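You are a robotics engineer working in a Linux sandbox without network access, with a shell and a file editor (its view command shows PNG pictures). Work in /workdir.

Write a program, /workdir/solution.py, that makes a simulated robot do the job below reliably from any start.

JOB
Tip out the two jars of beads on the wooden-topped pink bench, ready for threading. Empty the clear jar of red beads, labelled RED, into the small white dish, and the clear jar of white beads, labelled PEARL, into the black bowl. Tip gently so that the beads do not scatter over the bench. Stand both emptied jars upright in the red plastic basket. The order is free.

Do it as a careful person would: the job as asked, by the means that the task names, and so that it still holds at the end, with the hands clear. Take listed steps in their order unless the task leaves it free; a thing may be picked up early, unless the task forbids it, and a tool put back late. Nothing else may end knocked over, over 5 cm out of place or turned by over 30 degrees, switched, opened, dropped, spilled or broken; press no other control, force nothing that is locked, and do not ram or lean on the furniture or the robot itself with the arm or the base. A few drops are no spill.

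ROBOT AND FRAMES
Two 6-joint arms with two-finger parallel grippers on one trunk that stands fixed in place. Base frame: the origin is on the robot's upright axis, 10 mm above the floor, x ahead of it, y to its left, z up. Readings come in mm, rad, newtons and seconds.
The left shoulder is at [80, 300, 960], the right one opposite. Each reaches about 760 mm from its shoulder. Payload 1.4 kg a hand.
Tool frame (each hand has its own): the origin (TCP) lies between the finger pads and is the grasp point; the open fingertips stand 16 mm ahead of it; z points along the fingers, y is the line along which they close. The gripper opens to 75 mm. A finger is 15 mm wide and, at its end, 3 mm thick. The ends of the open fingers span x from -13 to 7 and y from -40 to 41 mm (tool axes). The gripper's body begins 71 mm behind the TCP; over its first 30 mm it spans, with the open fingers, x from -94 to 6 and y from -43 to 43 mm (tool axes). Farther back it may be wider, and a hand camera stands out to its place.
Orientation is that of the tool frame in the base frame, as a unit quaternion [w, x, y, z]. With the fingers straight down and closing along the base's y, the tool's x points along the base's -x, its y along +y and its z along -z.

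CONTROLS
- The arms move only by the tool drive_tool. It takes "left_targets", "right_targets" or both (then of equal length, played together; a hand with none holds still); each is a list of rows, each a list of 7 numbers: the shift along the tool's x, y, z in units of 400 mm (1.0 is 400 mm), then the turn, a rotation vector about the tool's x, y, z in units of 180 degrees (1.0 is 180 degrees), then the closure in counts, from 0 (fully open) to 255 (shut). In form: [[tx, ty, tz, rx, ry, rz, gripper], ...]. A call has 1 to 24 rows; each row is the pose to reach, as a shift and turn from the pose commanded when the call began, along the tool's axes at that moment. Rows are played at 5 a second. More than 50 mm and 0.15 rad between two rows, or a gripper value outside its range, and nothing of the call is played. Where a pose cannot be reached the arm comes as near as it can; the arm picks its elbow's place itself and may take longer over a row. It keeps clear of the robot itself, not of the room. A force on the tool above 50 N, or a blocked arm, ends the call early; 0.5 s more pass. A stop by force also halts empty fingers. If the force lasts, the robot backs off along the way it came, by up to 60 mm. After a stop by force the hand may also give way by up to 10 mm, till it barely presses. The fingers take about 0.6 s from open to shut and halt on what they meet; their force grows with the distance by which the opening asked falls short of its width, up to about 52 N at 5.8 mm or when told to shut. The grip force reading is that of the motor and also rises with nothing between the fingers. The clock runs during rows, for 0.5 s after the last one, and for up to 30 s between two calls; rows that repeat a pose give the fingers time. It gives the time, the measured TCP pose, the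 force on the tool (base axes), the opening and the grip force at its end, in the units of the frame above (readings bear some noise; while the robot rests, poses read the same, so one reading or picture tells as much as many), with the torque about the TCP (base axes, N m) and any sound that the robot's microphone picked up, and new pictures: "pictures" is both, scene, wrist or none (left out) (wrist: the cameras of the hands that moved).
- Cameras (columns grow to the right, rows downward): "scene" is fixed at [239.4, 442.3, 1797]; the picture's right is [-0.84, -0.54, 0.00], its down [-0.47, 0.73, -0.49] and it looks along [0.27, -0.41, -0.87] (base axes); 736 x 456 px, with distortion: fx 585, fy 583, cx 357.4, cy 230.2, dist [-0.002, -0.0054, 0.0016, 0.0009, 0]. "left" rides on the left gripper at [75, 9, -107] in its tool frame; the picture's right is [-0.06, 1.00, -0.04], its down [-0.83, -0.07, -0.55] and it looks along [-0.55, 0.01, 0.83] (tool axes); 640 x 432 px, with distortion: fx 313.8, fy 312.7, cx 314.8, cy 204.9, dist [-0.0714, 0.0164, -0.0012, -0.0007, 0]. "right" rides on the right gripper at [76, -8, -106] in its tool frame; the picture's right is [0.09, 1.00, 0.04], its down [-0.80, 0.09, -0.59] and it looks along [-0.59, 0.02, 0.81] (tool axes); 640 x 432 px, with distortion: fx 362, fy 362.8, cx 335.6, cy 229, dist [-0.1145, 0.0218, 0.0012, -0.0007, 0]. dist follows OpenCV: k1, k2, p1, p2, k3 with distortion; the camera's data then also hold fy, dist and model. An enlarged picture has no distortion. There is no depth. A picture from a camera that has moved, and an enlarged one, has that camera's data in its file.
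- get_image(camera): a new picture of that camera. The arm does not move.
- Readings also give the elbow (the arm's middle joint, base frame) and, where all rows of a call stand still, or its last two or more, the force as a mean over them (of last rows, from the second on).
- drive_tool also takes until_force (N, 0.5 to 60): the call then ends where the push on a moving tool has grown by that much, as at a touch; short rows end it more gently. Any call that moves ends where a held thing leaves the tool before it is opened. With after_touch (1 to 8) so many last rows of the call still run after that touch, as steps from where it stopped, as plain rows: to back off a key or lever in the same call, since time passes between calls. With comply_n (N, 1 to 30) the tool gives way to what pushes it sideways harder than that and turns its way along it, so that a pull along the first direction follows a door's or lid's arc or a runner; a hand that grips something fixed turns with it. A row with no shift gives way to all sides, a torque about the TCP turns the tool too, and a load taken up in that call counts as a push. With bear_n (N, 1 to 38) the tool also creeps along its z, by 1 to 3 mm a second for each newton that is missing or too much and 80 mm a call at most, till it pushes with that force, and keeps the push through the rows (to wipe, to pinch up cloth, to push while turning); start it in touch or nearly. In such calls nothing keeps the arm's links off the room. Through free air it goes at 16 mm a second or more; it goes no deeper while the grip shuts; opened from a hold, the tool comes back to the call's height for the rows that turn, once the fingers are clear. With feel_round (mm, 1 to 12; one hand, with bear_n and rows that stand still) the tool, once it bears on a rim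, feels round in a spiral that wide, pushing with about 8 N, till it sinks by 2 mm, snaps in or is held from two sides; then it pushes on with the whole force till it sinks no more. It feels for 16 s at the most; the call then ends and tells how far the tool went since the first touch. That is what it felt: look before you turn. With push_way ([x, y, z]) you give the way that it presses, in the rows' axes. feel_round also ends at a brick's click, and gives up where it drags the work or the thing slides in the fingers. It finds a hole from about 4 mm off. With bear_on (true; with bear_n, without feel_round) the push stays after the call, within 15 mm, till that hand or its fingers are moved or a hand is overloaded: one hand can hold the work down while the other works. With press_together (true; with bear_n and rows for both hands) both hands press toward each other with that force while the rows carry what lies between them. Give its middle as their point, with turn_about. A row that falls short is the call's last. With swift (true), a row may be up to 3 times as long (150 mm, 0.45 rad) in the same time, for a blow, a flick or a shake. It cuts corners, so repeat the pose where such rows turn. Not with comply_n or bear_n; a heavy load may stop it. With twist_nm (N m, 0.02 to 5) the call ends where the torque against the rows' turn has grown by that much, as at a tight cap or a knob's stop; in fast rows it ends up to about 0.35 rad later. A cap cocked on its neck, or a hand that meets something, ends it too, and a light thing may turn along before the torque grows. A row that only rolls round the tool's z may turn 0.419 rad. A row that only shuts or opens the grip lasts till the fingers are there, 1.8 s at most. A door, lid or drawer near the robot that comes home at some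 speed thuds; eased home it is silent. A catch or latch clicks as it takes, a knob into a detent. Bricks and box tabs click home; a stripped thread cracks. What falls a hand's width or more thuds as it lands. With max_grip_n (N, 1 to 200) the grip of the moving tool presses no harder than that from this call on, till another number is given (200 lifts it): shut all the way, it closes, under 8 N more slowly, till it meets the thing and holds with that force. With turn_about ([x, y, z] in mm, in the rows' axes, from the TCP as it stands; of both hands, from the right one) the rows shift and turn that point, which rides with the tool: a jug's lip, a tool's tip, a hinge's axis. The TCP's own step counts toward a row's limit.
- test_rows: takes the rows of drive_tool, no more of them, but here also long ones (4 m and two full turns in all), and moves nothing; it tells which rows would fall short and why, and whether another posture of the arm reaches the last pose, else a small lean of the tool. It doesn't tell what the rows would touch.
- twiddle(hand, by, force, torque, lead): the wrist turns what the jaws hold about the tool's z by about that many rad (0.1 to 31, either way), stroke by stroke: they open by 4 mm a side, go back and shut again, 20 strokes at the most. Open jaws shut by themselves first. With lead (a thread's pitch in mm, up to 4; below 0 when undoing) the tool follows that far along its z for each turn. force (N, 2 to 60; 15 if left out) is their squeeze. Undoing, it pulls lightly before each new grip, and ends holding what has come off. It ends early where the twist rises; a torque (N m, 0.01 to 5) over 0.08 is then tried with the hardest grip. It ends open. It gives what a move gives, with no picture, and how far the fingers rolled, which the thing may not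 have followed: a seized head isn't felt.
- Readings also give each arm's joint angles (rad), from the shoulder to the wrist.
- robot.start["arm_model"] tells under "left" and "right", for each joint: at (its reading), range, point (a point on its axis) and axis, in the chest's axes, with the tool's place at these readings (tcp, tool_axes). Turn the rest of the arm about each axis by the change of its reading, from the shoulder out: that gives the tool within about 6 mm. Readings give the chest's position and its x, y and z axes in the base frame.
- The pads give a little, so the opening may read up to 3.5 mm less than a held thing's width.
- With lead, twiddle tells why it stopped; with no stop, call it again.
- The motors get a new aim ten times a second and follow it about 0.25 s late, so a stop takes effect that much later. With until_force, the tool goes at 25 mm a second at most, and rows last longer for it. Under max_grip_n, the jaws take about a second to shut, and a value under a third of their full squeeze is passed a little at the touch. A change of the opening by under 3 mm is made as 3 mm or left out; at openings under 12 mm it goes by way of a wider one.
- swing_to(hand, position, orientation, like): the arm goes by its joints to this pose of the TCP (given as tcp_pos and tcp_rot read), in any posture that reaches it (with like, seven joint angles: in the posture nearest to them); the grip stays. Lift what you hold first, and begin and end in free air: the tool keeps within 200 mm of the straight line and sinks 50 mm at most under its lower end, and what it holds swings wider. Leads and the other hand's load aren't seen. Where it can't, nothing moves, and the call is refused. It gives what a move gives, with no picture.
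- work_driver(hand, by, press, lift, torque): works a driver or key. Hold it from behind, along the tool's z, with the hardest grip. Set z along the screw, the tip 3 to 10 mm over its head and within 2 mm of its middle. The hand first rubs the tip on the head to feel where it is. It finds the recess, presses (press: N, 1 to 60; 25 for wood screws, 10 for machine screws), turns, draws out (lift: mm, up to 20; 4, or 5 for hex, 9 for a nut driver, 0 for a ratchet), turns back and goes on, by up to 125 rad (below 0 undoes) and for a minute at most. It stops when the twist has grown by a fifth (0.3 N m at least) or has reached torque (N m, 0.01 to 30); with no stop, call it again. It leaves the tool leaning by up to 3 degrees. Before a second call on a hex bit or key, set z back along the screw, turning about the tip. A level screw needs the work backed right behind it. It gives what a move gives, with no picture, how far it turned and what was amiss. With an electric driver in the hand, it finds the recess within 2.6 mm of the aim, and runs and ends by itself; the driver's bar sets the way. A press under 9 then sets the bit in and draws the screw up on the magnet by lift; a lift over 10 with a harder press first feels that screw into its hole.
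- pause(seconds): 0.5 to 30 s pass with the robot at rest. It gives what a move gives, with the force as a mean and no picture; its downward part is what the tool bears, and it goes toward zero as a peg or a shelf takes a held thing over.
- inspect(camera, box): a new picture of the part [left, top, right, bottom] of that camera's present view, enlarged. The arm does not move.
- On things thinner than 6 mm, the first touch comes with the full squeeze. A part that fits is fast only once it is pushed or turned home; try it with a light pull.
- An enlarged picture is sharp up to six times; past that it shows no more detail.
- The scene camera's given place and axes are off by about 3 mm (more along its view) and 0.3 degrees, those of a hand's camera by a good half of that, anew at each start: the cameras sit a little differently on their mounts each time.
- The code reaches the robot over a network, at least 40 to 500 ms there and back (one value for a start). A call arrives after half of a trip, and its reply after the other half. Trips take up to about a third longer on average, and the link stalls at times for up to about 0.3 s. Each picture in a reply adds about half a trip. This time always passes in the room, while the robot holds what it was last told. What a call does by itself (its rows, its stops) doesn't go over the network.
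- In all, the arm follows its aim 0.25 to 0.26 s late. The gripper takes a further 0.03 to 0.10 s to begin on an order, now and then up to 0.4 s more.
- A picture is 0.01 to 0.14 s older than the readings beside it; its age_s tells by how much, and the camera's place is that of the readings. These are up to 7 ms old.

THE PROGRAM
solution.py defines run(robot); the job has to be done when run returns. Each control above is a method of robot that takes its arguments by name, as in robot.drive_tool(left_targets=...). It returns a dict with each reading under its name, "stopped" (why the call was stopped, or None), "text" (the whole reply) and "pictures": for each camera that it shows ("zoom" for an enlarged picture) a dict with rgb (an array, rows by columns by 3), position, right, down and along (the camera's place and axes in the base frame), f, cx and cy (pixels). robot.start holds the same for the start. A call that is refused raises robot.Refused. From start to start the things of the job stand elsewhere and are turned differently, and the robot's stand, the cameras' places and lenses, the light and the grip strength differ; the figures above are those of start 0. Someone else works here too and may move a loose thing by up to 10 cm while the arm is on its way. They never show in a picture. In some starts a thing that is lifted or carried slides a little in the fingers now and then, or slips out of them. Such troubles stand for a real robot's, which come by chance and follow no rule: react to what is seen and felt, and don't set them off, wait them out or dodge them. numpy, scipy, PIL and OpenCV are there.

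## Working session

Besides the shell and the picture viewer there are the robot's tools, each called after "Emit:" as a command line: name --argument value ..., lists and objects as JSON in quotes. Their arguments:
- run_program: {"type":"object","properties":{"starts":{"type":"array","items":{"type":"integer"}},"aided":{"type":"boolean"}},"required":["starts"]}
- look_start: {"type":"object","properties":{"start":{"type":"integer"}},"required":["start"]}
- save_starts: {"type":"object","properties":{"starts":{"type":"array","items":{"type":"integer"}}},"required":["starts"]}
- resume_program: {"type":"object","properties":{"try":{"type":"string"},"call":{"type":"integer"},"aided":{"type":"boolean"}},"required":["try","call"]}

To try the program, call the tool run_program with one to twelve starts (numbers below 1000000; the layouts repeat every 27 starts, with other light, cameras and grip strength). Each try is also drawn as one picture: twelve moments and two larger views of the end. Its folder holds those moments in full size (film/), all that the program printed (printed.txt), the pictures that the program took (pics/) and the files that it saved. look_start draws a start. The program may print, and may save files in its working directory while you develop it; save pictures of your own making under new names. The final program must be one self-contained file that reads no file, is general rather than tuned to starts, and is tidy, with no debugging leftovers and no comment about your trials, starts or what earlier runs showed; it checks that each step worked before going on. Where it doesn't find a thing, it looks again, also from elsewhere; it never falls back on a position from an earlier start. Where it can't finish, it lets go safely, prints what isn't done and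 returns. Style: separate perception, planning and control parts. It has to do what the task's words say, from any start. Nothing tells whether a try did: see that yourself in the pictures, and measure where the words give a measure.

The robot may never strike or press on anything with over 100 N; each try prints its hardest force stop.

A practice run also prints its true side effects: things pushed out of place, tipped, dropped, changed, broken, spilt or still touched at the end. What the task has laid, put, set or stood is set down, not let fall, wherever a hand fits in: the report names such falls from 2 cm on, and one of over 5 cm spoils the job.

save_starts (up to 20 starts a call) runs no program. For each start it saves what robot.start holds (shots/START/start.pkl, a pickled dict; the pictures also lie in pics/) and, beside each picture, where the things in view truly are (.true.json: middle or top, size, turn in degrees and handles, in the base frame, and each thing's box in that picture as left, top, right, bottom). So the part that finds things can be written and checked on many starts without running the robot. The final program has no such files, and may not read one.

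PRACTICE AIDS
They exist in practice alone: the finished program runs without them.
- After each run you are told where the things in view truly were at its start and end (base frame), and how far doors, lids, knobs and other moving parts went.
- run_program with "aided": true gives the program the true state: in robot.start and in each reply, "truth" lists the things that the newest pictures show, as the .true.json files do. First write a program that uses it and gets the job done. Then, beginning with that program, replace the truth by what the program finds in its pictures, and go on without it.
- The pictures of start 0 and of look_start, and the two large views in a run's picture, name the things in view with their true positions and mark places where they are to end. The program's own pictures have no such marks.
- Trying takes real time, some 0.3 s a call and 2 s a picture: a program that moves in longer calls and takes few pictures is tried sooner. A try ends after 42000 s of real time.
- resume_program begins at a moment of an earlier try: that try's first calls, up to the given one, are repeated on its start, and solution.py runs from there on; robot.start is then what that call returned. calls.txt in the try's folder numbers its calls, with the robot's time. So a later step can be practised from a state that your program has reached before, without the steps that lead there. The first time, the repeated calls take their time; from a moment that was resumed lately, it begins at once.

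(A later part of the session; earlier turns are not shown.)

```bash
cd /workdir && wc -l parts/*.py && cat build.sh && ls dev runs | head -150
```

```text
  281 parts/a_model.py
  138 parts/b1_views.py
  230 parts/b2_things.py
  123 parts/b3_fit.py
  122 parts/b4_bench.py
  127 parts/b5_survey.py
  221 parts/c1_world.py
  158 parts/c2_plan.py
  157 parts/d_control.py
  373 parts/e_job.py
 1930 total
#!/bin/bash
cd /workdir
if [ "$1" = final ]; then cat parts/*.py | grep -v '#dbg$' > solution.py; else cat parts/*.py $1 dev/harness.py > solution.py; fi
python3 -m py_compile solution.py && wc -l solution.py
dev:
base.py
body.py
brief.sh
c_007_start0.pkl
c_007_start5.pkl
c_008_start55.pkl
c_008_start56.pkl
c_008_start57.pkl
c_008_start58.pkl
c_008_start64.pkl
c_008_start66.pkl
c_008_start68.pkl
c_008_start69.pkl
c_008_start74.pkl
c_008_start75.pkl
c_008_start76.pkl
c_008_start78.pkl
cal.py
cal0.pkl
cal17.pkl
cal2.py
cal3.py
cal4.py
cal5.py
cal9.pkl
calls.py
closeins.pkl
e2.py
e3.py
e4.py
e5.py
ed.py
fake.py
harness.py
held.py
load.py
m.py
mont.py
mover.py
moves.py
par0.pkl
par17.pkl
par9.pkl
parts_v1
parts_v2
parts_v3
snaps.py
sv_109.pkl
sv_110.pkl
sv_111.pkl
sv_112.pkl
sv_114.pkl
sv_115.pkl
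sv_116.pkl
sv_117.pkl
sv_118.pkl
sv_119.pkl
sv_120.pkl
sv_129.pkl
sv_140.pkl
sv_150.pkl
sv_154.pkl
sv_157.pkl
sv_159.pkl
sv_161.pkl
sv_55.pkl
sv_56.pkl
sv_64.pkl
sv_74.pkl
sv_75.pkl
sv_78.pkl
t1.py
t10.py
t11.py
t12.py
t13.py
t14.py
t15.py
t16.py
t17.py
t18.py
t19.py
t2.py
t20.py
t21.py
t22.py
t23.py
t24.py
t25.py
t26.py
t27.py
t28.py
t29.py
t3.py
t30.py
t31.py
t32.py
t33.py
t34.py
t35.py
t36.py
t37.py
t38.py
t39.py
t4.py
t40.py
t41.py
t42.py
t43.py
t44.py
t5.py
t6.py
t7.py
t8.py
t9.py
tab.py
truep.py
v.png
v1.png
wd_110.pkl
wd_114.pkl
wd_117.pkl
wd_118.pkl
wd_129.pkl
wd_154.pkl
wd_157.pkl
wd_159.pkl
wd_161.pkl
wd_55.pkl
wd_56.pkl
wd_64.pkl
wd_74.pkl
wd_75.pkl
wd_78.pkl

runs:
003_start0
004_start0
004_start17
004_start9
005_start0
006_start0
007_start0
007_start5
008_start55
008_start56
008_start57
008_start58
008_start64
```

```bash
cd /workdir && cat parts/a_model.py
```

```text
"""Tip the two jars of beads into their dishes and stand the jars in the basket.

Perception  surveys the bench with all cameras, calibrates the arms against the
            pictures, finds the things of the job and maps everything else.
Planning    searches grasps, pours, places and paths for the best clearance.
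Control     makes the soft arms follow those paths.
Job         runs the steps, looks again before each one and checks it afterwards.

Units are mm and rad, in the base frame; poses are 4 x 4 matrices.
"""
from contextlib import suppress
from dataclasses import dataclass
from functools import cached_property
from itertools import combinations, product

import cv2
import numpy as np
from scipy import ndimage
from scipy.spatial.transform import Rotation

DEG = np.pi / 180
UP = np.array([0.0, 0.0, 1.0])
HANDS = ("left", "right")


class StepFailed(Exception):
    """A step could not be done, or its check did not pass."""


# ------------------------------------------------------------------ geometry

def norm(vectors):
    return np.sqrt((np.asarray(vectors) ** 2).sum(-1))


def unit(vectors):
    return vectors / np.maximum(norm(vectors), 1e-9)[..., None]


def stack(*coordinates):
    return np.stack(np.broadcast_arrays(*coordinates), -1).astype(float)


def level(heading):
    """The horizontal unit vector with this heading."""
    return stack(np.cos(heading), np.sin(heading), 0.0)


def bearing(vectors):
    return np.arctan2(vectors[..., 1], vectors[..., 0])


def rot(axis, angle):
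    """Rotation matrices about the x, y or z axis (0, 1 or 2)."""
    matrix = np.zeros(np.shape(angle) + (3, 3))
    i, j = (axis + 1) % 3, (axis + 2) % 3
    matrix[..., axis, axis] = 1
    matrix[..., i, i] = matrix[..., j, j] = np.cos(angle)
    matrix[..., j, i] = np.sin(angle)
    matrix[..., i, j] = -matrix[..., j, i]
    return matrix


def from_rotvec(vector):
    return Rotation.from_rotvec(vector).as_matrix()


def to_rotvec(matrix):
    return Rotation.from_matrix(matrix).as_rotvec()


def pose(rotation, position):
    matrix = np.zeros(np.broadcast_shapes(np.shape(rotation)[:-2], np.shape(position)[:-1]) + (4, 4))
    matrix[..., :3, :3], matrix[..., :3, 3], matrix[..., 3, 3] = rotation, position, 1
    return matrix


def shifted(poses, shift):
    return pose(poses[..., :3, :3], poses[..., :3, 3] + shift)


def inverse(poses):
    return np.linalg.inv(poses)


def apply(poses, points):
    """Points (n x 3) given in the frames of the poses, in the outer frame."""
    return points @ np.swapaxes(poses[..., :3, :3], -1, -2) + poses[..., None, :3, 3]


def stride(moves):
    """The size of moves in mm, where a turn counts as its arc at 300 mm."""
    return np.maximum(norm(moves[..., :3, 3]), 300 * norm(to_rotvec(moves[..., :3, :3])))


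def straight(start, end, count=24):
    """Poses along the straight line between two poses."""
    share = np.linspace(0, 1, count)[:, None]
    turn = to_rotvec(start[:3, :3].T @ end[:3, :3])
    return pose(start[:3, :3] @ from_rotvec(share * turn), (1 - share) * start[:3, 3] + share * end[:3, 3])


def circle(radius, height, count):
    return radius * level(np.arange(count) * 2 * np.pi / count) + height * UP


def grid(*axes):
    """All combinations of the values, one axis of the result for each."""
    return stack(*np.meshgrid(*axes, indexing="ij"))


class Estimate:
    """Numbers that are fitted to the pictures, with the mean and the spread expected of them."""

    def __init__(self, mean, spread):
        self.mean, self.spread = np.array(mean, float), np.array(spread, float)
        self.value = self.mean.copy()


# --------------------------------------------------------------- robot model

class ArmModel:
    """Kinematics, shape and reading errors of one arm.

    A posture is the six true joint angles; the motors read slightly different ones.
    """

    # Joint offsets, sag per N m of weight, shift of the arm, turn and shift of the camera.
    ERROR_MEAN = np.r_[np.zeros(6), np.array([0, 0.07, 0.05, 0.32, 0.95, 0]) * DEG, np.zeros(9)]
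    ERROR_SPREAD = np.r_[np.array([0.5, 0.7, 1, 3, 2, 3, 0, 0.03, 0.04, 0.1, 0.4, 0]) * DEG,
                         [3] * 3, [0.2 * DEG] * 3, [2] * 3]
    LINK_RADII = np.array([38, 38, 40, 45, 38, 38, 38, 38, 38, 38])

    def __init__(self, start, hand):
        data = start["arm_model"][hand]
        self.hand = hand
        self.side = np.sign(data["axis"][0][2])
        points = np.array(data["point"]) + start["chest position"]
        tcp = np.array(data["tcp"]) + start["chest position"]
        at = self.motor_angles(data["at"])
        self.base = np.r_[points[0, :2], points[1, 2]]
        self.shoulder = norm(points[1, :2] - points[0, :2])
        self.upper, self.fore = norm(points[3] - points[1]), norm(points[4] - points[3])
        forearm = rot(2, -at[0]) @ (points[4] - points[3])
        self.crank = at[1] + at[2] - np.arctan2(forearm[0], forearm[2])
        wrist_axes = rot(2, at[0]) @ rot(1, at[1:4].sum())
        self.wrist = (points[5] - points[4]) @ wrist_axes[:, 2]
        tool_axes = wrist_axes @ rot(0, at[4]) @ rot(2, at[5])
        self.tool = tool_axes.T @ (tcp - points[4] - self.wrist * wrist_axes[:, 2])
        self.low, self.high = np.sort([self.motor_angles(end) for end in np.transpose(data["range"])], 0)
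        self.low[2] = self.crank + 0.05  # the elbow stays bent
        self.calibration = Estimate(self.ERROR_MEAN, self.ERROR_SPREAD)
        self.error = self.calibration.value
        levers = self.jacobian(at)[:3]
        self.error_to_shift = np.c_[-levers, -levers * self.weight_torque(at), np.eye(3)]
        self.mount = inverse(self.tool_reading(start)) @ camera_pose(start["pictures"][hand])
        self.hand_spheres = self._hand_spheres()

    def _hand_spheres(self):
        """Spheres (x, y, z, radius) in the tool frame that cover the open hand and its camera."""
        finger = [(0, 12, 4), (-2, 4, 5), (-10, -2, 5), (0, -8, 7), (-18, -14, 7), (-4, -24, 10), (-32, -28, 9),
                  (-20, -38, 12), (-7, -46, 14), (-50, -42, 10), (-8, -62, 15), (-32, -60, 15), (-56, -62, 14),
                  (-82, -64, 13)]
        spheres = [(x, side * (37 + r), z, r) for x, z, r in finger for side in (1, -1)]
        spheres += [(x, y, -80, 19) for x in (-78, -44, -10) for y in (26, -26)]
        spheres += [(-76, 0, -92, 22), (-12, 0, -80, 19)] + [(-44, 0, z, 31) for z in (-100, -125, -150, -175)]
        camera = self.mount[:3, 3] - 21 * self.mount[:3, 2]
        spheres += [(*point, 9) for point in np.linspace([-5, 0, -128], camera, 7)[:-1]] + [(*camera, 16)]
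        return np.array(spheres, float)

    def motor_angles(self, joints):
        """The robot's seven readings as six angles that turn alike on both arms."""
        return np.array([self.side * joints[0], joints[1], joints[3], joints[4],
                         self.side * (joints[5] - np.pi / 2), self.side * joints[6]])

    def tool_reading(self, reply):
        w, x, y, z = reply[f"{self.hand}_tcp_rot"]
        return pose(Rotation.from_quat([x, y, z, w]).as_matrix(), reply[f"{self.hand}_tcp_pos"])

    def _links(self, angles):
        """Length and lean from the upright of the upper arm, the forearm and the wrist."""
        return ((self.upper, angles[..., 1]), (self.fore, angles[..., 1] + angles[..., 2] - self.crank),
                (self.wrist, angles[..., 1:4].sum(-1)))

    def _chain(self, angles):
        """Tool pose, the points shoulder, elbow, wrist and knuckle, and the wrist's axes."""
        outward = level(angles[..., 0])
        points = [self.base + self.shoulder * outward]
        for length, lean in self._links(angles):
            points.append(points[-1] + length * (np.sin(lean)[..., None] * outward + np.cos(lean)[..., None] * UP))
        wrist_axes = rot(2, angles[..., 0]) @ rot(1, angles[..., 1:4].sum(-1))
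        axes = wrist_axes @ rot(0, angles[..., 4]) @ rot(2, angles[..., 5])
        return pose(axes, points[-1] + axes @ self.tool), points, wrist_axes

    def nominal(self, angles):
        """The tool pose that the robot itself reckons from these motor angles."""
        return self._chain(angles)[0]

    def jacobian(self, angles):
        """Tool shift (3 rows) and turn (3 rows) for each joint's turn."""
        here, there = self.nominal(angles), self.nominal(angles + 1e-4 * np.eye(6))
        return 1e4 * np.c_[there[:, :3, 3] - here[:3, 3], to_rotvec(there[:, :3, :3] @ here[:3, :3].T)].T

    def weight_torque(self, angles, load=0.0):
        """Joint torques (N m) from the arm's own weight and a load (N) at the tool."""
        def energy(at):
            tool, points, _ = self._chain(at)
            hand = apply(tool, np.array([[-44.0, 0, -100]]))[..., 0, :]
            weights = zip((12.3, 7.1, 6.1, 5.9, load), (*points[1:], hand, tool[..., :3, 3]))
            return sum(newtons * point[..., 2] / 1000 for newtons, point in weights)
        return 1e4 * (energy(angles)[..., None] - energy(angles[..., None, :] + 1e-4 * np.eye(6)))

    def misreading(self, angles, load=0.0):
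        """True joint angles less motor angles."""
        return self.error[:6] + self.error[6:12] * self.weight_torque(angles, load)

    @property
    def shift(self):
        """How far the whole arm seems moved, given that the tool's place reads about right at the start."""
        return self.error_to_shift @ self.error[:15]

    @property
    def origin(self):
        return self.base + self.shift

    @property
    def mount_error(self):
        return pose(from_rotvec(self.error[15:18]), self.error[18:21])

    def forward(self, postures):
        return shifted(self.nominal(postures), self.shift)

    def solve(self, tools):
        """Postures for tool poses. Out of reach the elbow is straight, which has no leeway."""
        axes = tools[..., :3, :3]
        knuckle = tools[..., :3, 3] - axes @ self.tool - self.origin
        swing = bearing(knuckle)
        local = rot(2, -swing) @ axes
        lean = np.arctan2(local[..., 0, 2], local[..., 2, 2]) % (2 * np.pi)
        out = norm(knuckle[..., :2]) - self.shoulder - self.wrist * np.sin(lean)
        up = knuckle[..., 2] - self.wrist * np.cos(lean)
        cosine = (out ** 2 + up ** 2 - self.upper ** 2 - self.fore ** 2) / (2 * self.upper * self.fore)
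        bend = np.arccos(np.clip(cosine, -1, 1))
        lift = np.arctan2(out, up) - np.arctan2(self.fore * np.sin(bend), self.upper + self.fore * np.cos(bend))
        return stack(swing, lift, bend + self.crank, lean - lift - bend - self.crank,
                     np.arcsin(np.clip(-local[..., 1, 2], -1, 1)), np.arctan2(local[..., 1, 0], local[..., 1, 1]))

    def leeway(self, postures):
        """How far the postures are from a joint's limit, a straight elbow, or a wrist over the arm's base."""
        angles = postures - self.error[:6] - self.error[6:12] * [0, 9, 6, 1, 0, 0]
        spare = np.minimum(angles - self.low, self.high - angles).min(-1)
        out = self.shoulder + sum(length * np.sin(lean) for length, lean in self._links(postures))
        bend = np.minimum(angles, postures)[..., 2] - self.crank
        false_reach = np.maximum(level(postures[..., 0]) @ self.shift, 0)  # which the elbow has to make good
        least_bend = np.sqrt(0.12 ** 2 + 8 * false_reach / (self.upper + self.fore))
        return np.min([spare, bend - least_bend, (out - 35) / 200], 0)

    def spheres(self, postures, carried):
        """Centres and radii of the spheres of the hand, of what it carries, and of the links."""
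        tool, (shoulder, elbow, wrist, knuckle), wrist_axes = self._chain(postures)
        back = -wrist_axes[..., 0]
        links = [knuckle + 65 * back, (knuckle + wrist) / 2 + 35 * back, wrist]
        links += [elbow + share * (wrist - elbow) for share in (0, 0.2, 0.4, 0.6, 0.8)]
        links += [shoulder + share * (elbow - shoulder) for share in (0.6, 0.8)]
        riding = np.r_[self.hand_spheres, carried]
        centres = np.concatenate([apply(tool, riding[:, :3]), np.stack(links, -2)], -2)
        return centres + self.shift, np.r_[riding[:, 3], self.LINK_RADII]

    def upper_arm_distance(self, postures, points):
        """Distance of points from this arm's own base and upper arm."""
        shoulder, elbow = (point[..., None, :] + self.shift for point in self._chain(postures)[1][:2])
        along = np.clip(((points - shoulder) * (elbow - shoulder)).sum(-1) / self.upper ** 2, 0, 1)
        upper_arm = norm(points - shoulder - along[..., None] * (elbow - shoulder)) - 35
        offset = points - self.origin
        return np.minimum(upper_arm, np.hypot(norm(offset[..., :2]), np.maximum(offset[..., 2], 0)) - 50)


def camera_pose(picture):
    left, _, right = np.linalg.svd(np.c_[picture["right"], picture["down"], picture["along"]])
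    return pose(left @ right, picture["position"])
```

```bash
cd /workdir && cat parts/b1_views.py parts/b2_things.py parts/b3_fit.py
```

```text
# -------------------------------------------------------- perception: pictures

TO_TINT = np.float32([[1, 0, 0], [-1, -1, 1], [0, 1, 0]])  # from log RGB to redness, blueness and lightness
CONTRAST = np.float32([1.5, 1.5, 1.0])                     # how much a change of each makes an edge


def sample(image, pixels):
    """Bilinear samples of an image at pixels (... x 2); zero outside of it."""
    flat = pixels.reshape(-1, 2).astype(np.float32)
    padded = np.r_[flat, np.zeros((1024 - len(flat) % 1024, 2), np.float32)].reshape(-1, 1024, 2)
    values = cv2.remap(image, padded, None, cv2.INTER_LINEAR)
    return values.reshape((-1,) + image.shape[2:])[:len(flat)].reshape(pixels.shape[:-1] + image.shape[2:])


def blur(image, width):
    return cv2.GaussianBlur(np.float32(image), (0, 0), width)


def ramp(values, zero, one):
    return np.clip((values - zero) / (one - zero), 0, 1)


class View:
    """A picture and its camera, whose pose depends on some estimates."""

    def __init__(self, picture, estimates):
        self.rgb, self.estimates = picture["rgb"], estimates
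        self.pose = self.locate()
        self.focus = np.array([picture["f"], picture.get("fy", picture["f"])])
        self.centre = np.array([picture["cx"], picture["cy"]])
        self.distortion = np.array(picture.get("dist", np.zeros(5)), float)
        self.smooth = blur(self.rgb, 0.8) + 10
        self.tint = np.log(self.smooth) @ TO_TINT
        self.clear = np.zeros(self.rgb.shape[:2], np.float32)  # 1 where the robot hides nothing
        self.clear[3:-3, 3:-3] = 1

    def locate(self):
        raise NotImplementedError

    @property
    def eye(self):
        return self.pose[:3, 3]

    @cached_property
    def colours(self):
        """For each colour, how well each pixel has it (0 to 1)."""
        redness, blueness, lightness = cv2.split(self.tint)
        red, wood = ramp(redness, 0.3, 0.55), ramp(blueness, -0.2, -0.34)
        pale = ramp(lightness, 4.1, 4.5) * (1 - wood) * ramp(blueness, 0.25, 0.1)
        return {"red": red * ramp(redness + blueness, 0.1, 0.3), "black": ramp(lightness, 4.5, 4.0) * (1 - red),
                "white": pale * ramp(redness, 0.25, 0.12), "milky": pale, "wood": wood * ramp(redness, 0.6, 0.45)}

    @cached_property
    def edges(self):
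        """The direction of the edge at each pixel as a vector at twice its angle, of length 0 to 1."""
        across, down = (cv2.Sobel(self.tint * CONTRAST, -1, *order) / 8 for order in ((1, 0), (0, 1)))
        energy = (across ** 2 + down ** 2).sum(2) + 0.02 ** 2
        return blur(cv2.merge([(down ** 2 - across ** 2).sum(2) / energy, -2 * (across * down).sum(2) / energy]), 0.8)

    @cached_property
    def crisp_edges(self):
        """The edges without the broad ones of shading."""
        return self.edges - 0.8 * blur(self.edges, 6)

    def speckle(self, points):
        """How mottled the picture is at the points, as over a heap of beads; None if they are hidden."""
        pixels = self.project(points)
        pixels = pixels[sample(self.clear, pixels) > 0.99]
        if len(pixels) < 0.7 * len(points):
            return None
        width = self.focus[0] * 1.2 / norm(points.mean(0) - self.eye)
        lightness = blur(self.tint[..., 2], width)
        across, down = (cv2.Sobel(lightness, -1, *order) * width / 8 for order in ((1, 0), (0, 1)))
        a, b, c = (sample(blur(product_, 2 * width), pixels) for product_ in (across ** 2, across * down, down ** 2))
        return np.median(np.sqrt(np.abs(a + c - np.hypot(a - c, 2 * b))))

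    def project(self, points):
        return self.project_local((points - self.eye) @ self.pose[:3, :3])

    def project_local(self, points):
        depth = np.maximum(points[..., 2], 1e-3)
        x, y = np.clip(points[..., 0] / depth, -9, 9), np.clip(points[..., 1] / depth, -9, 9)
        k1, k2, p1, p2, k3 = self.distortion
        r2 = np.minimum(x * x + y * y, 2.5)
        gain = 1 + r2 * (k1 + r2 * (k2 + r2 * k3))
        return self.centre + self.focus * stack(x * gain + 2 * p1 * x * y + p2 * (r2 + 2 * x * x),
                                                y * gain + 2 * p2 * x * y + p1 * (r2 + 2 * y * y))

    def rays(self, pixels):
        """Directions of the pixels in the camera's axes."""
        rays = np.tile(UP, pixels.shape[:-1] + (1,))
        for _ in range(10):
            rays[..., :2] += (pixels - self.project_local(rays)) / self.focus
        return unit(rays)

    def hide(self, centres, radii):
        """Mark the pixels that these spheres cover."""
        for centre, radius in zip(centres, radii):
            ray = centre - self.eye
            if ray @ self.pose[:3, 2] > radius:
                across = unit(np.cross(ray, self.pose[:3, 1]))
                axes = np.c_[across, np.cross(unit(ray), across), unit(ray)]
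                outline = self.project(apply(pose(axes, centre), circle(radius, 0, 12)))
                cv2.fillPoly(self.clear, [np.int32(outline)], 0)


class SceneView(View):
    """A picture from the fixed camera, whose given pose is off by a small turn and shift."""

    def __init__(self, picture, error):
        self.given, self.error = camera_pose(picture), error
        super().__init__(picture, [error])

    def locate(self):
        return pose(from_rotvec(self.error.value[:3]) @ self.given[:3, :3], self.given[:3, 3] + self.error.value[3:])


class HandView(View):
    """A picture from a hand's camera, whose pose follows from the arm's model and the play in its joints."""

    def __init__(self, picture, model, angles, link_angles, load):
        picture['state'] = (model.hand, angles, link_angles, load, model.error.copy())  #dbg
        self.model, self.angles = model, link_angles
        self.torque = model.weight_torque(angles, load)
        self.mount = inverse(model.nominal(angles)) @ camera_pose(picture)
        self.play = Estimate(np.zeros(6), np.array([0.12, 0.06, 0.06, 0.08, 0.1, 0.1]) * DEG)
        super().__init__(picture, [model.calibration, self.play])
        self.hide(apply(self.tool, model.hand_spheres[:, :3]), 1.25 * model.hand_spheres[:, 3] + 2)

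    @property
    def tool(self):
        error = self.model.error
        return self.model.forward(self.angles + error[:6] + error[6:12] * self.torque + self.play.value)

    def locate(self):
        return self.tool @ self.mount @ self.model.mount_error


# ---------------------------------------------------------- perception: things

class Thing:
    """A thing of the job. It stands on a level base, and its frame is at the middle of its foot."""

    HEADINGS = [0.0]

    def __init__(self, name, colour, base, size, size_spread):
        self.name, self.colour, self.base = name, colour, base
        self.place = Estimate(np.zeros(3), [30, 30, 0.2])  # x, y, heading
        self.size = Estimate(size, size_spread)
        self.raised = 0.0

    @property
    def estimates(self):
        return [self.base, self.place, self.size]

    @property
    def foot(self):
        return np.r_[self.place.value[:2], self.base.value + self.raised]

    @property
    def pose(self):
        return pose(rot(2, self.place.value[2]), self.foot)

    @property
    def height(self):
        return self.size.value[2]

    def silhouette(self, view):
        """The pixels of the view that the thing covers, and a little more."""
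        rim = self.outline(np.array([1e3, 0, 0]))[0]
        pixels = view.project(apply(self.pose, np.r_[rim, rim * [1, 1, 0]]))
        mask = cv2.fillPoly(np.zeros_like(view.clear), [cv2.convexHull(np.int32(pixels.round()))], 1)
        return cv2.dilate(mask, np.ones((7, 7)))

    def colour_match(self, views, poses):
        """For each pose, how far the thing's colour shows within it and not around it."""
        shares = []
        for probes in self.probes():
            points, hits, seen = apply(poses, probes), 0, 0
            for view in views:
                pixels = view.project(points)
                clear = sample(view.clear, pixels)
                hits += (sample(view.colours[self.colour], pixels) * clear).mean(-1)
                seen += clear.mean(-1)
            shares.append(hits / np.maximum(seen, 0.4 + 0.25 * len(views)))
        return shares[0] - 0.5 * shares[1]

    def edge_match(self, views, poses, crisp=False):
        """For each pose, how far the thing's outline runs along edges."""
        hits, seen = 0, 0
        for view in views:
            points, directions = self.outline(apply(inverse(poses), view.eye[None])[..., 0, :])
            pixels = view.project(apply(poses, points))
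            x, y = np.moveaxis(unit(view.project(apply(poses, points + directions)) - pixels), -1, 0)
            clear = sample(view.clear, pixels)
            edges = sample(view.crisp_edges if crisp else view.edges, pixels)
            hits += ((edges * stack(x * x - y * y, 2 * x * y)).sum(-1) * clear).mean(-1)
            seen += clear.mean(-1)
        return hits / np.maximum(seen, 0.4 + 0.25 * len(views))

    def match(self, views, poses):
        return self.edge_match(views, poses) * ramp(self.colour_match(views, poses), 0, 0.7)

    def best_of(self, views, places, jitter, favour=0.0):
        """Refine the likeliest of the places (x, y, z, heading); gives the best match and its place."""
        def poses():
            return pose(rot(2, places[:, 3]), places[:, :3])

        places = np.c_[places, np.zeros(len(places)) + favour]
        places = places[np.argsort(-self.colour_match(views, poses()))[:500]]
        random = np.random.default_rng(0)
        jitter = np.r_[jitter, 0]
        for copies, keep in ((3, 100), (6, 30), (10, 10), (15, 1)):
            places = np.repeat(places, copies, 0) + random.uniform(-1, 1, (copies * len(places), 5)) * jitter
            scores = self.match(views, poses()) + places[:, 4]
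            places, jitter = places[np.argsort(-scores)[:keep]], 0.55 * jitter
        return scores.max(), places[0, :4]

    def search(self, views, middle, reach, others=(), rise=0.0):
        """The best match and its place around `middle`, apart from the other things."""
        step = self.size.value[0] / 4
        offsets = np.arange(-reach, reach, step)
        places = grid(offsets, offsets, [0], self.HEADINGS).reshape(-1, 4)
        places = places[norm(places[:, :2]) <= reach] + np.r_[middle[:2], self.base.value, 0]
        for other in others:
            places = places[other.footprint(places[:, :3]) > 20]
        jitter = [step, step, rise, 0.4 * (len(self.HEADINGS) > 1)]
        return self.best_of(views, places, jitter, -norm(places[:, :2] - middle[:2]) / 5000)

    def put(self, place):
        self.place.value[:] = self.place.mean[:] = place[[0, 1, 3]]


class Round(Thing):
    """An open cup. Its size is its radius at the rim, how much less that is at the foot, and its height."""

    WALL = 1.8

    @property
    def radius(self):
        return self.size.value[0]

    def _face(self, eyes, rim, insets, floor, sides):
        """Points of one face's edges, and the edges' directions: along the rim, the foot and the two sides.

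        `rim` holds angles from the side that faces the eye, and `insets` how far the points lie within the wall.
        """
        radius, taper, height = self.size.value
        heights = np.r_[np.full(len(rim), height), np.full(10, floor), np.tile(np.linspace(6, height - 4, sides), 2)]
        level_radius = radius - taper * (1 - eyes[..., None, 2] / height)
        half = np.arccos(np.minimum(level_radius / norm(eyes[..., None, :2]), 1))
        angles = bearing(eyes)[..., None] + np.r_[rim, np.zeros(10 + 2 * sides)]
        angles = angles + half * np.r_[0 * rim, np.linspace(-0.9, 0.9, 10), np.repeat([-1, 1], sides)]
        outward = level(angles)
        radii = radius - taper * (1 - heights / height) - insets
        on_side = np.arange(len(heights))[:, None] >= len(rim) + 10
        directions = np.where(on_side, UP + taper / height * outward, level(angles + np.pi / 2))
        return radii[:, None] * outward + heights[:, None] * UP, directions

    def outline(self, eyes):
        """Points of the edges that show from the eyes, and the edges' directions, in the thing's frame."""
        rim = np.arange(32) * np.pi / 16
        return self._face(eyes, rim, self.WALL * np.r_[ramp(np.cos(rim), 0.1, 0.5), np.zeros(30)], 0, 10)

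    def probes(self):
        """Points within the thing and points around it."""
        within = np.r_[circle(0.7 * self.radius, 0.6 * self.height, 7), circle(0.2 * self.radius, 25, 3)]
        return within, circle(self.radius + 30, self.height / 2, 8)

    def footprint(self, points):
        """Horizontal distance from the thing's side, below zero within it."""
        return norm((points - self.foot)[..., :2]) - self.radius

    def distance(self, points):
        return corner_distance(self.footprint(points), points[..., 2] - self.foot[2] - self.height)


class Jar(Round):
    """A clear cup, whose floor shows through its wall."""

    FLOOR = 4.0
    EMPTY_WEIGHT, FULL_WEIGHT = 0.4, 2.3  # N

    def outline(self, eyes):
        return self._face(eyes, np.arange(32) * np.pi / 16, self.WALL / 3, self.FLOOR, 10)

    def spheres(self, grasp):
        """Spheres (x, y, z, radius) that cover the jar, in the frame of a tool that holds it so."""
        centres = np.r_[circle(self.radius - 16, 14, 6), circle(self.radius - 16, self.height - 14, 6),
                        [UP * self.height / 2]]
        return np.c_[apply(inverse(grasp), centres), [20] * 12 + [self.radius + 5]]


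def side_grasp(pitch, height, short, roll=0.0):
    """The tool's pose in the jar's frame: pitched down, at a height, short of the jar's axis, and rolled aside."""
    return pose(rot(0, roll) @ rot(1, np.pi / 2 + pitch), stack(-short, 0, height))


def grasp_numbers(grasp):
    """The pitch, height, shortfall and roll of a grasp."""
    return np.array([np.arctan2(-grasp[2, 2], -grasp[2, 0]), grasp[2, 3], -grasp[0, 3], np.arcsin(grasp[2, 1])])


class NearJar(Jar):
    """A jar so near to a hand's camera that both faces of its wall show."""

    FAIR_MATCH = 0.17

    def __init__(self, jar, view):
        super().__init__(jar.name, jar.colour, jar.base, jar.size.value, np.zeros(3))
        self.view = view

    def outline(self, eyes):
        outer = self._face(eyes, np.linspace(-1.3, 1.3, 14), 0, 1, 20)
        inner = self._face(eyes, np.arange(36) * np.pi / 18, self.WALL, self.FLOOR, 20)
        return np.concatenate([outer, inner], -2)

    def _best(self, poses_of, expected, spread):
        """The numbers near the expected ones whose pose fits the picture best, and how well it does."""
        random = np.random.default_rng(0)
        tries = np.zeros((1, len(expected)))
        for copies, jitter, keep in ((6000, 1, 250), (12, 0.3, 80), (15, 0.15, 25), (25, 0.08, 8), (40, 0.04, 1)):
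            tries = np.repeat(tries, copies, 0)
            tries += random.normal(0, jitter, tries.shape) * random.uniform(0.2, 1.3, (len(tries), 1))
            scores = np.concatenate([self.edge_match([self.view], poses_of(expected + part * spread), crisp=True)
                                     for part in np.array_split(tries, 10)])
            best = np.argsort(0.025 * np.log1p(norm(tries) ** 2) - scores)[:keep]
            tries = tries[best]
        return expected + tries[0] * spread, scores[best[0]]

    def standing(self, foot, spread):
        """Where the upright jar stands, and how well that fits."""
        return self._best(lambda feet: pose(np.eye(3), feet), foot, spread)

    def held(self, grasp):
        """How the jar sits in the fingers, where it can slide and pivot, and how well that fits."""
        def poses_of(seats):
            return self.view.tool @ inverse(shifted(side_grasp(*seats[:, :4].T), stack(0, seats[:, 4], 0)))

        seat, score = self._best(poses_of, np.r_[grasp_numbers(grasp), 0], np.array([6 * DEG, 7, 7, 4 * DEG, 1.5]))
        return side_grasp(*seat[:4]), score


class Basket(Thing):
    """An open box. Its size is half its width, half its length, and its height."""

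    HEADINGS = np.arange(0, np.pi, 0.35)
    FLOOR = 4.0

    def outline(self, eyes):
        """Points of the rim and its directions, in the basket's frame."""
        turns = np.repeat(np.arange(4) * np.pi / 2, 16)
        directions = level(turns + np.pi / 2)
        along = np.tile(np.linspace(-0.92, 0.92, 16), 4)[:, None]
        return (level(turns) + along * directions + UP) * self.size.value, directions

    def probes(self):
        rim = self.outline(None)[0][::5]
        return rim * [0.8, 0.85, 0.3], rim * [1.5, 1.35, 0.5]

    def footprint(self, points):
        local = np.abs((points - self.foot) @ self.pose[:3, :3]) - self.size.value
        return corner_distance(local[..., 0], local[..., 1])

    def distance(self, points):
        return corner_distance(np.abs(self.footprint(points) + 3) - 3, points[..., 2] - self.foot[2] - self.height)


# --------------------------------------------------------- perception: fitting

class Fit:
    """Robust least squares over some estimates, from what the pictures show."""

    def __init__(self, estimates):
        self.estimates = list(dict.fromkeys(estimates))
        ends = np.cumsum([len(estimate.value) for estimate in self.estimates])
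        self.columns = {e: np.arange(end - len(e.value), end) for e, end in zip(self.estimates, ends)}
        self.count = ends[-1]
        self.view_slopes = {}

    def slope(self, function, estimates):
        """The change of the function's value with each fitted number, in units of its spread."""
        here = function()
        slope = np.zeros(here.shape + (self.count,))
        for estimate in estimates:
            for k, column in enumerate(self.columns.get(estimate, ())):
                estimate.value[k] += 1e-3 * estimate.spread[k]
                slope[..., column] = 1e3 * (function() - here)
                estimate.value[k] -= 1e-3 * estimate.spread[k]
        return slope

    def through_view(self, view, rays, by_ray, by_eye):
        """Slopes of misfits, given their change with the view's rays and with its eye."""
        by_pose = np.concatenate([by_ray[:, :, None] * rays[:, None], by_eye[:, :, None]], 2)
        return by_pose.reshape(-1, 12) @ self.view_slopes[view]

    def run(self, evidence, tolerances):
        """One step for each tolerance (px), beyond which a misfit counts less and less."""
        views = {view for item in evidence for view in item.views}
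        for tolerance in tolerances:
            self.view_slopes = {view: self.slope(view.locate, view.estimates)[:3].reshape(12, -1) for view in views}
            matrix = np.eye(self.count)
            pull = np.concatenate([(e.mean - e.value) / np.maximum(e.spread, 1e-9) for e in self.estimates])
            for item in evidence:
                misfits, slopes, weights = item.misfits(self, tolerance)
                weights = weights / (tolerance ** 2 + misfits ** 2) / (1 + (misfits / 4 / tolerance) ** 2)
                matrix += slopes.T * weights @ slopes
                pull -= slopes.T * weights @ misfits
            step = np.linalg.solve(matrix, pull)
            for estimate, columns in self.columns.items():
                estimate.value += estimate.spread * step[columns]
            for view in views:
                view.pose = view.locate()


class Pairing:
    """Spots that two views both show: their rays have to meet."""

    def __init__(self, views, rays):
        self.views, self.rays = views, rays

    @classmethod
    def among(cls, views):
        sift, spots, pairings = cv2.SIFT_create(1500, contrastThreshold=0.015, enable_precise_upscale=True), {}, []
        for view in views:
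            points, traits = sift.detectAndCompute(cv2.cvtColor(view.rgb, cv2.COLOR_RGB2GRAY), np.uint8(view.clear))
            if len(points) > 10:
                spots[view] = view.rays(cv2.KeyPoint_convert(points)), np.sqrt(traits / traits.sum(1, keepdims=True))
        for first, second in combinations(spots, 2):
            unlike = 1.0001 - spots[first][1] @ spots[second][1].T
            match = unlike.argmin(1)
            best, next_best = np.partition(unlike, 1, axis=1)[:, :2].T
            sure = (best < 0.56 * next_best) & (unlike.argmin(0)[match] == np.arange(len(match)))
            if sure.any():
                pairings.append(cls((first, second), (spots[first][0][sure], spots[second][0][match[sure]])))
        return pairings

    def misfits(self, fit, tolerance):
        first, second = self.views
        a, b = (rays @ view.pose[:3, :3].T for view, rays in zip(self.views, self.rays))
        span = norm(second.eye - first.eye)
        line = (second.eye - first.eye) / span
        by_a, by_b, normals = np.cross(b, line), np.cross(line, a), np.cross(a, b)
        skew = normals @ line
        by_line = (normals - skew[:, None] * line) / span
        slopes = (fit.through_view(first, self.rays[0], by_a, -by_line)
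                  + fit.through_view(second, self.rays[1], by_b, by_line))
        scale = min(first.focus[0], second.focus[0]) / np.hypot(norm(by_a), norm(by_b))
        return skew * scale, slopes * scale[:, None], min(1, (40 / len(a)) ** 0.5)


class Sighting:
    """A thing in a view: its outline has to lie on edges of the picture."""

    def __init__(self, view, thing):
        self.view, self.views, self.thing = view, [view], thing

    def _outline(self):
        frame = self.thing.pose
        points, directions = self.thing.outline((self.view.eye - frame[:3, 3]) @ frame[:3, :3])
        return np.array([apply(frame, points), directions @ frame[:3, :3].T])

    def _edges(self, reach):
        """For each point of the outline the likeliest edge within the reach (px), and its clarity."""
        view = self.view
        points, directions = self._outline()
        pixels = view.project(points)
        along = unit(view.project(points + directions) - pixels)
        across = along[:, ::-1] * [1, -1]
        offsets = np.arange(-reach - 1, reach + 1.1, 0.25)
        strips = pixels[:, None] + across[:, None] * offsets[:, None]
        profiles = 1 + np.mean([sample(view.smooth, strips + shift * along[:, None]) for shift in (-1.5, 0, 1.5)], 0)
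        strengths = norm((profiles[:, 8:] - profiles[:, :-8]) / profiles.mean(1, keepdims=True) @ TO_TINT * CONTRAST)
        strengths = ndimage.gaussian_filter1d(strengths, 1.5, axis=1)
        strengths, offsets = strengths[:, 1:-1] * (np.diff(np.sign(np.diff(strengths))) < 0), offsets[5:-5]
        best = (np.sqrt(strengths) * np.exp(-(offsets / reach) ** 2)).argmax(1)
        clarity = ramp(strengths[np.arange(len(best)), best], 0.03, 0.12)
        return pixels + across * offsets[best, None], clarity * (sample(view.clear, pixels) > 0.99)

    def misfits(self, fit, tolerance):
        view = self.view
        points, directions = self._outline()
        pixels, clarity = self._edges(1.5 + 2.5 * tolerance)
        rays = view.rays(pixels)
        normals = view.focus[0] * unit(np.cross(points - view.eye, directions))
        by_eye = normals / norm(points - view.eye)[:, None]
        slopes = fit.through_view(view, rays, normals, by_eye)
        slopes -= fit.slope(lambda: (self._outline()[0] * by_eye).sum(1), self.thing.estimates)
        return (rays @ view.pose[:3, :3].T * normals).sum(1), slopes, 0.3 * clarity
```

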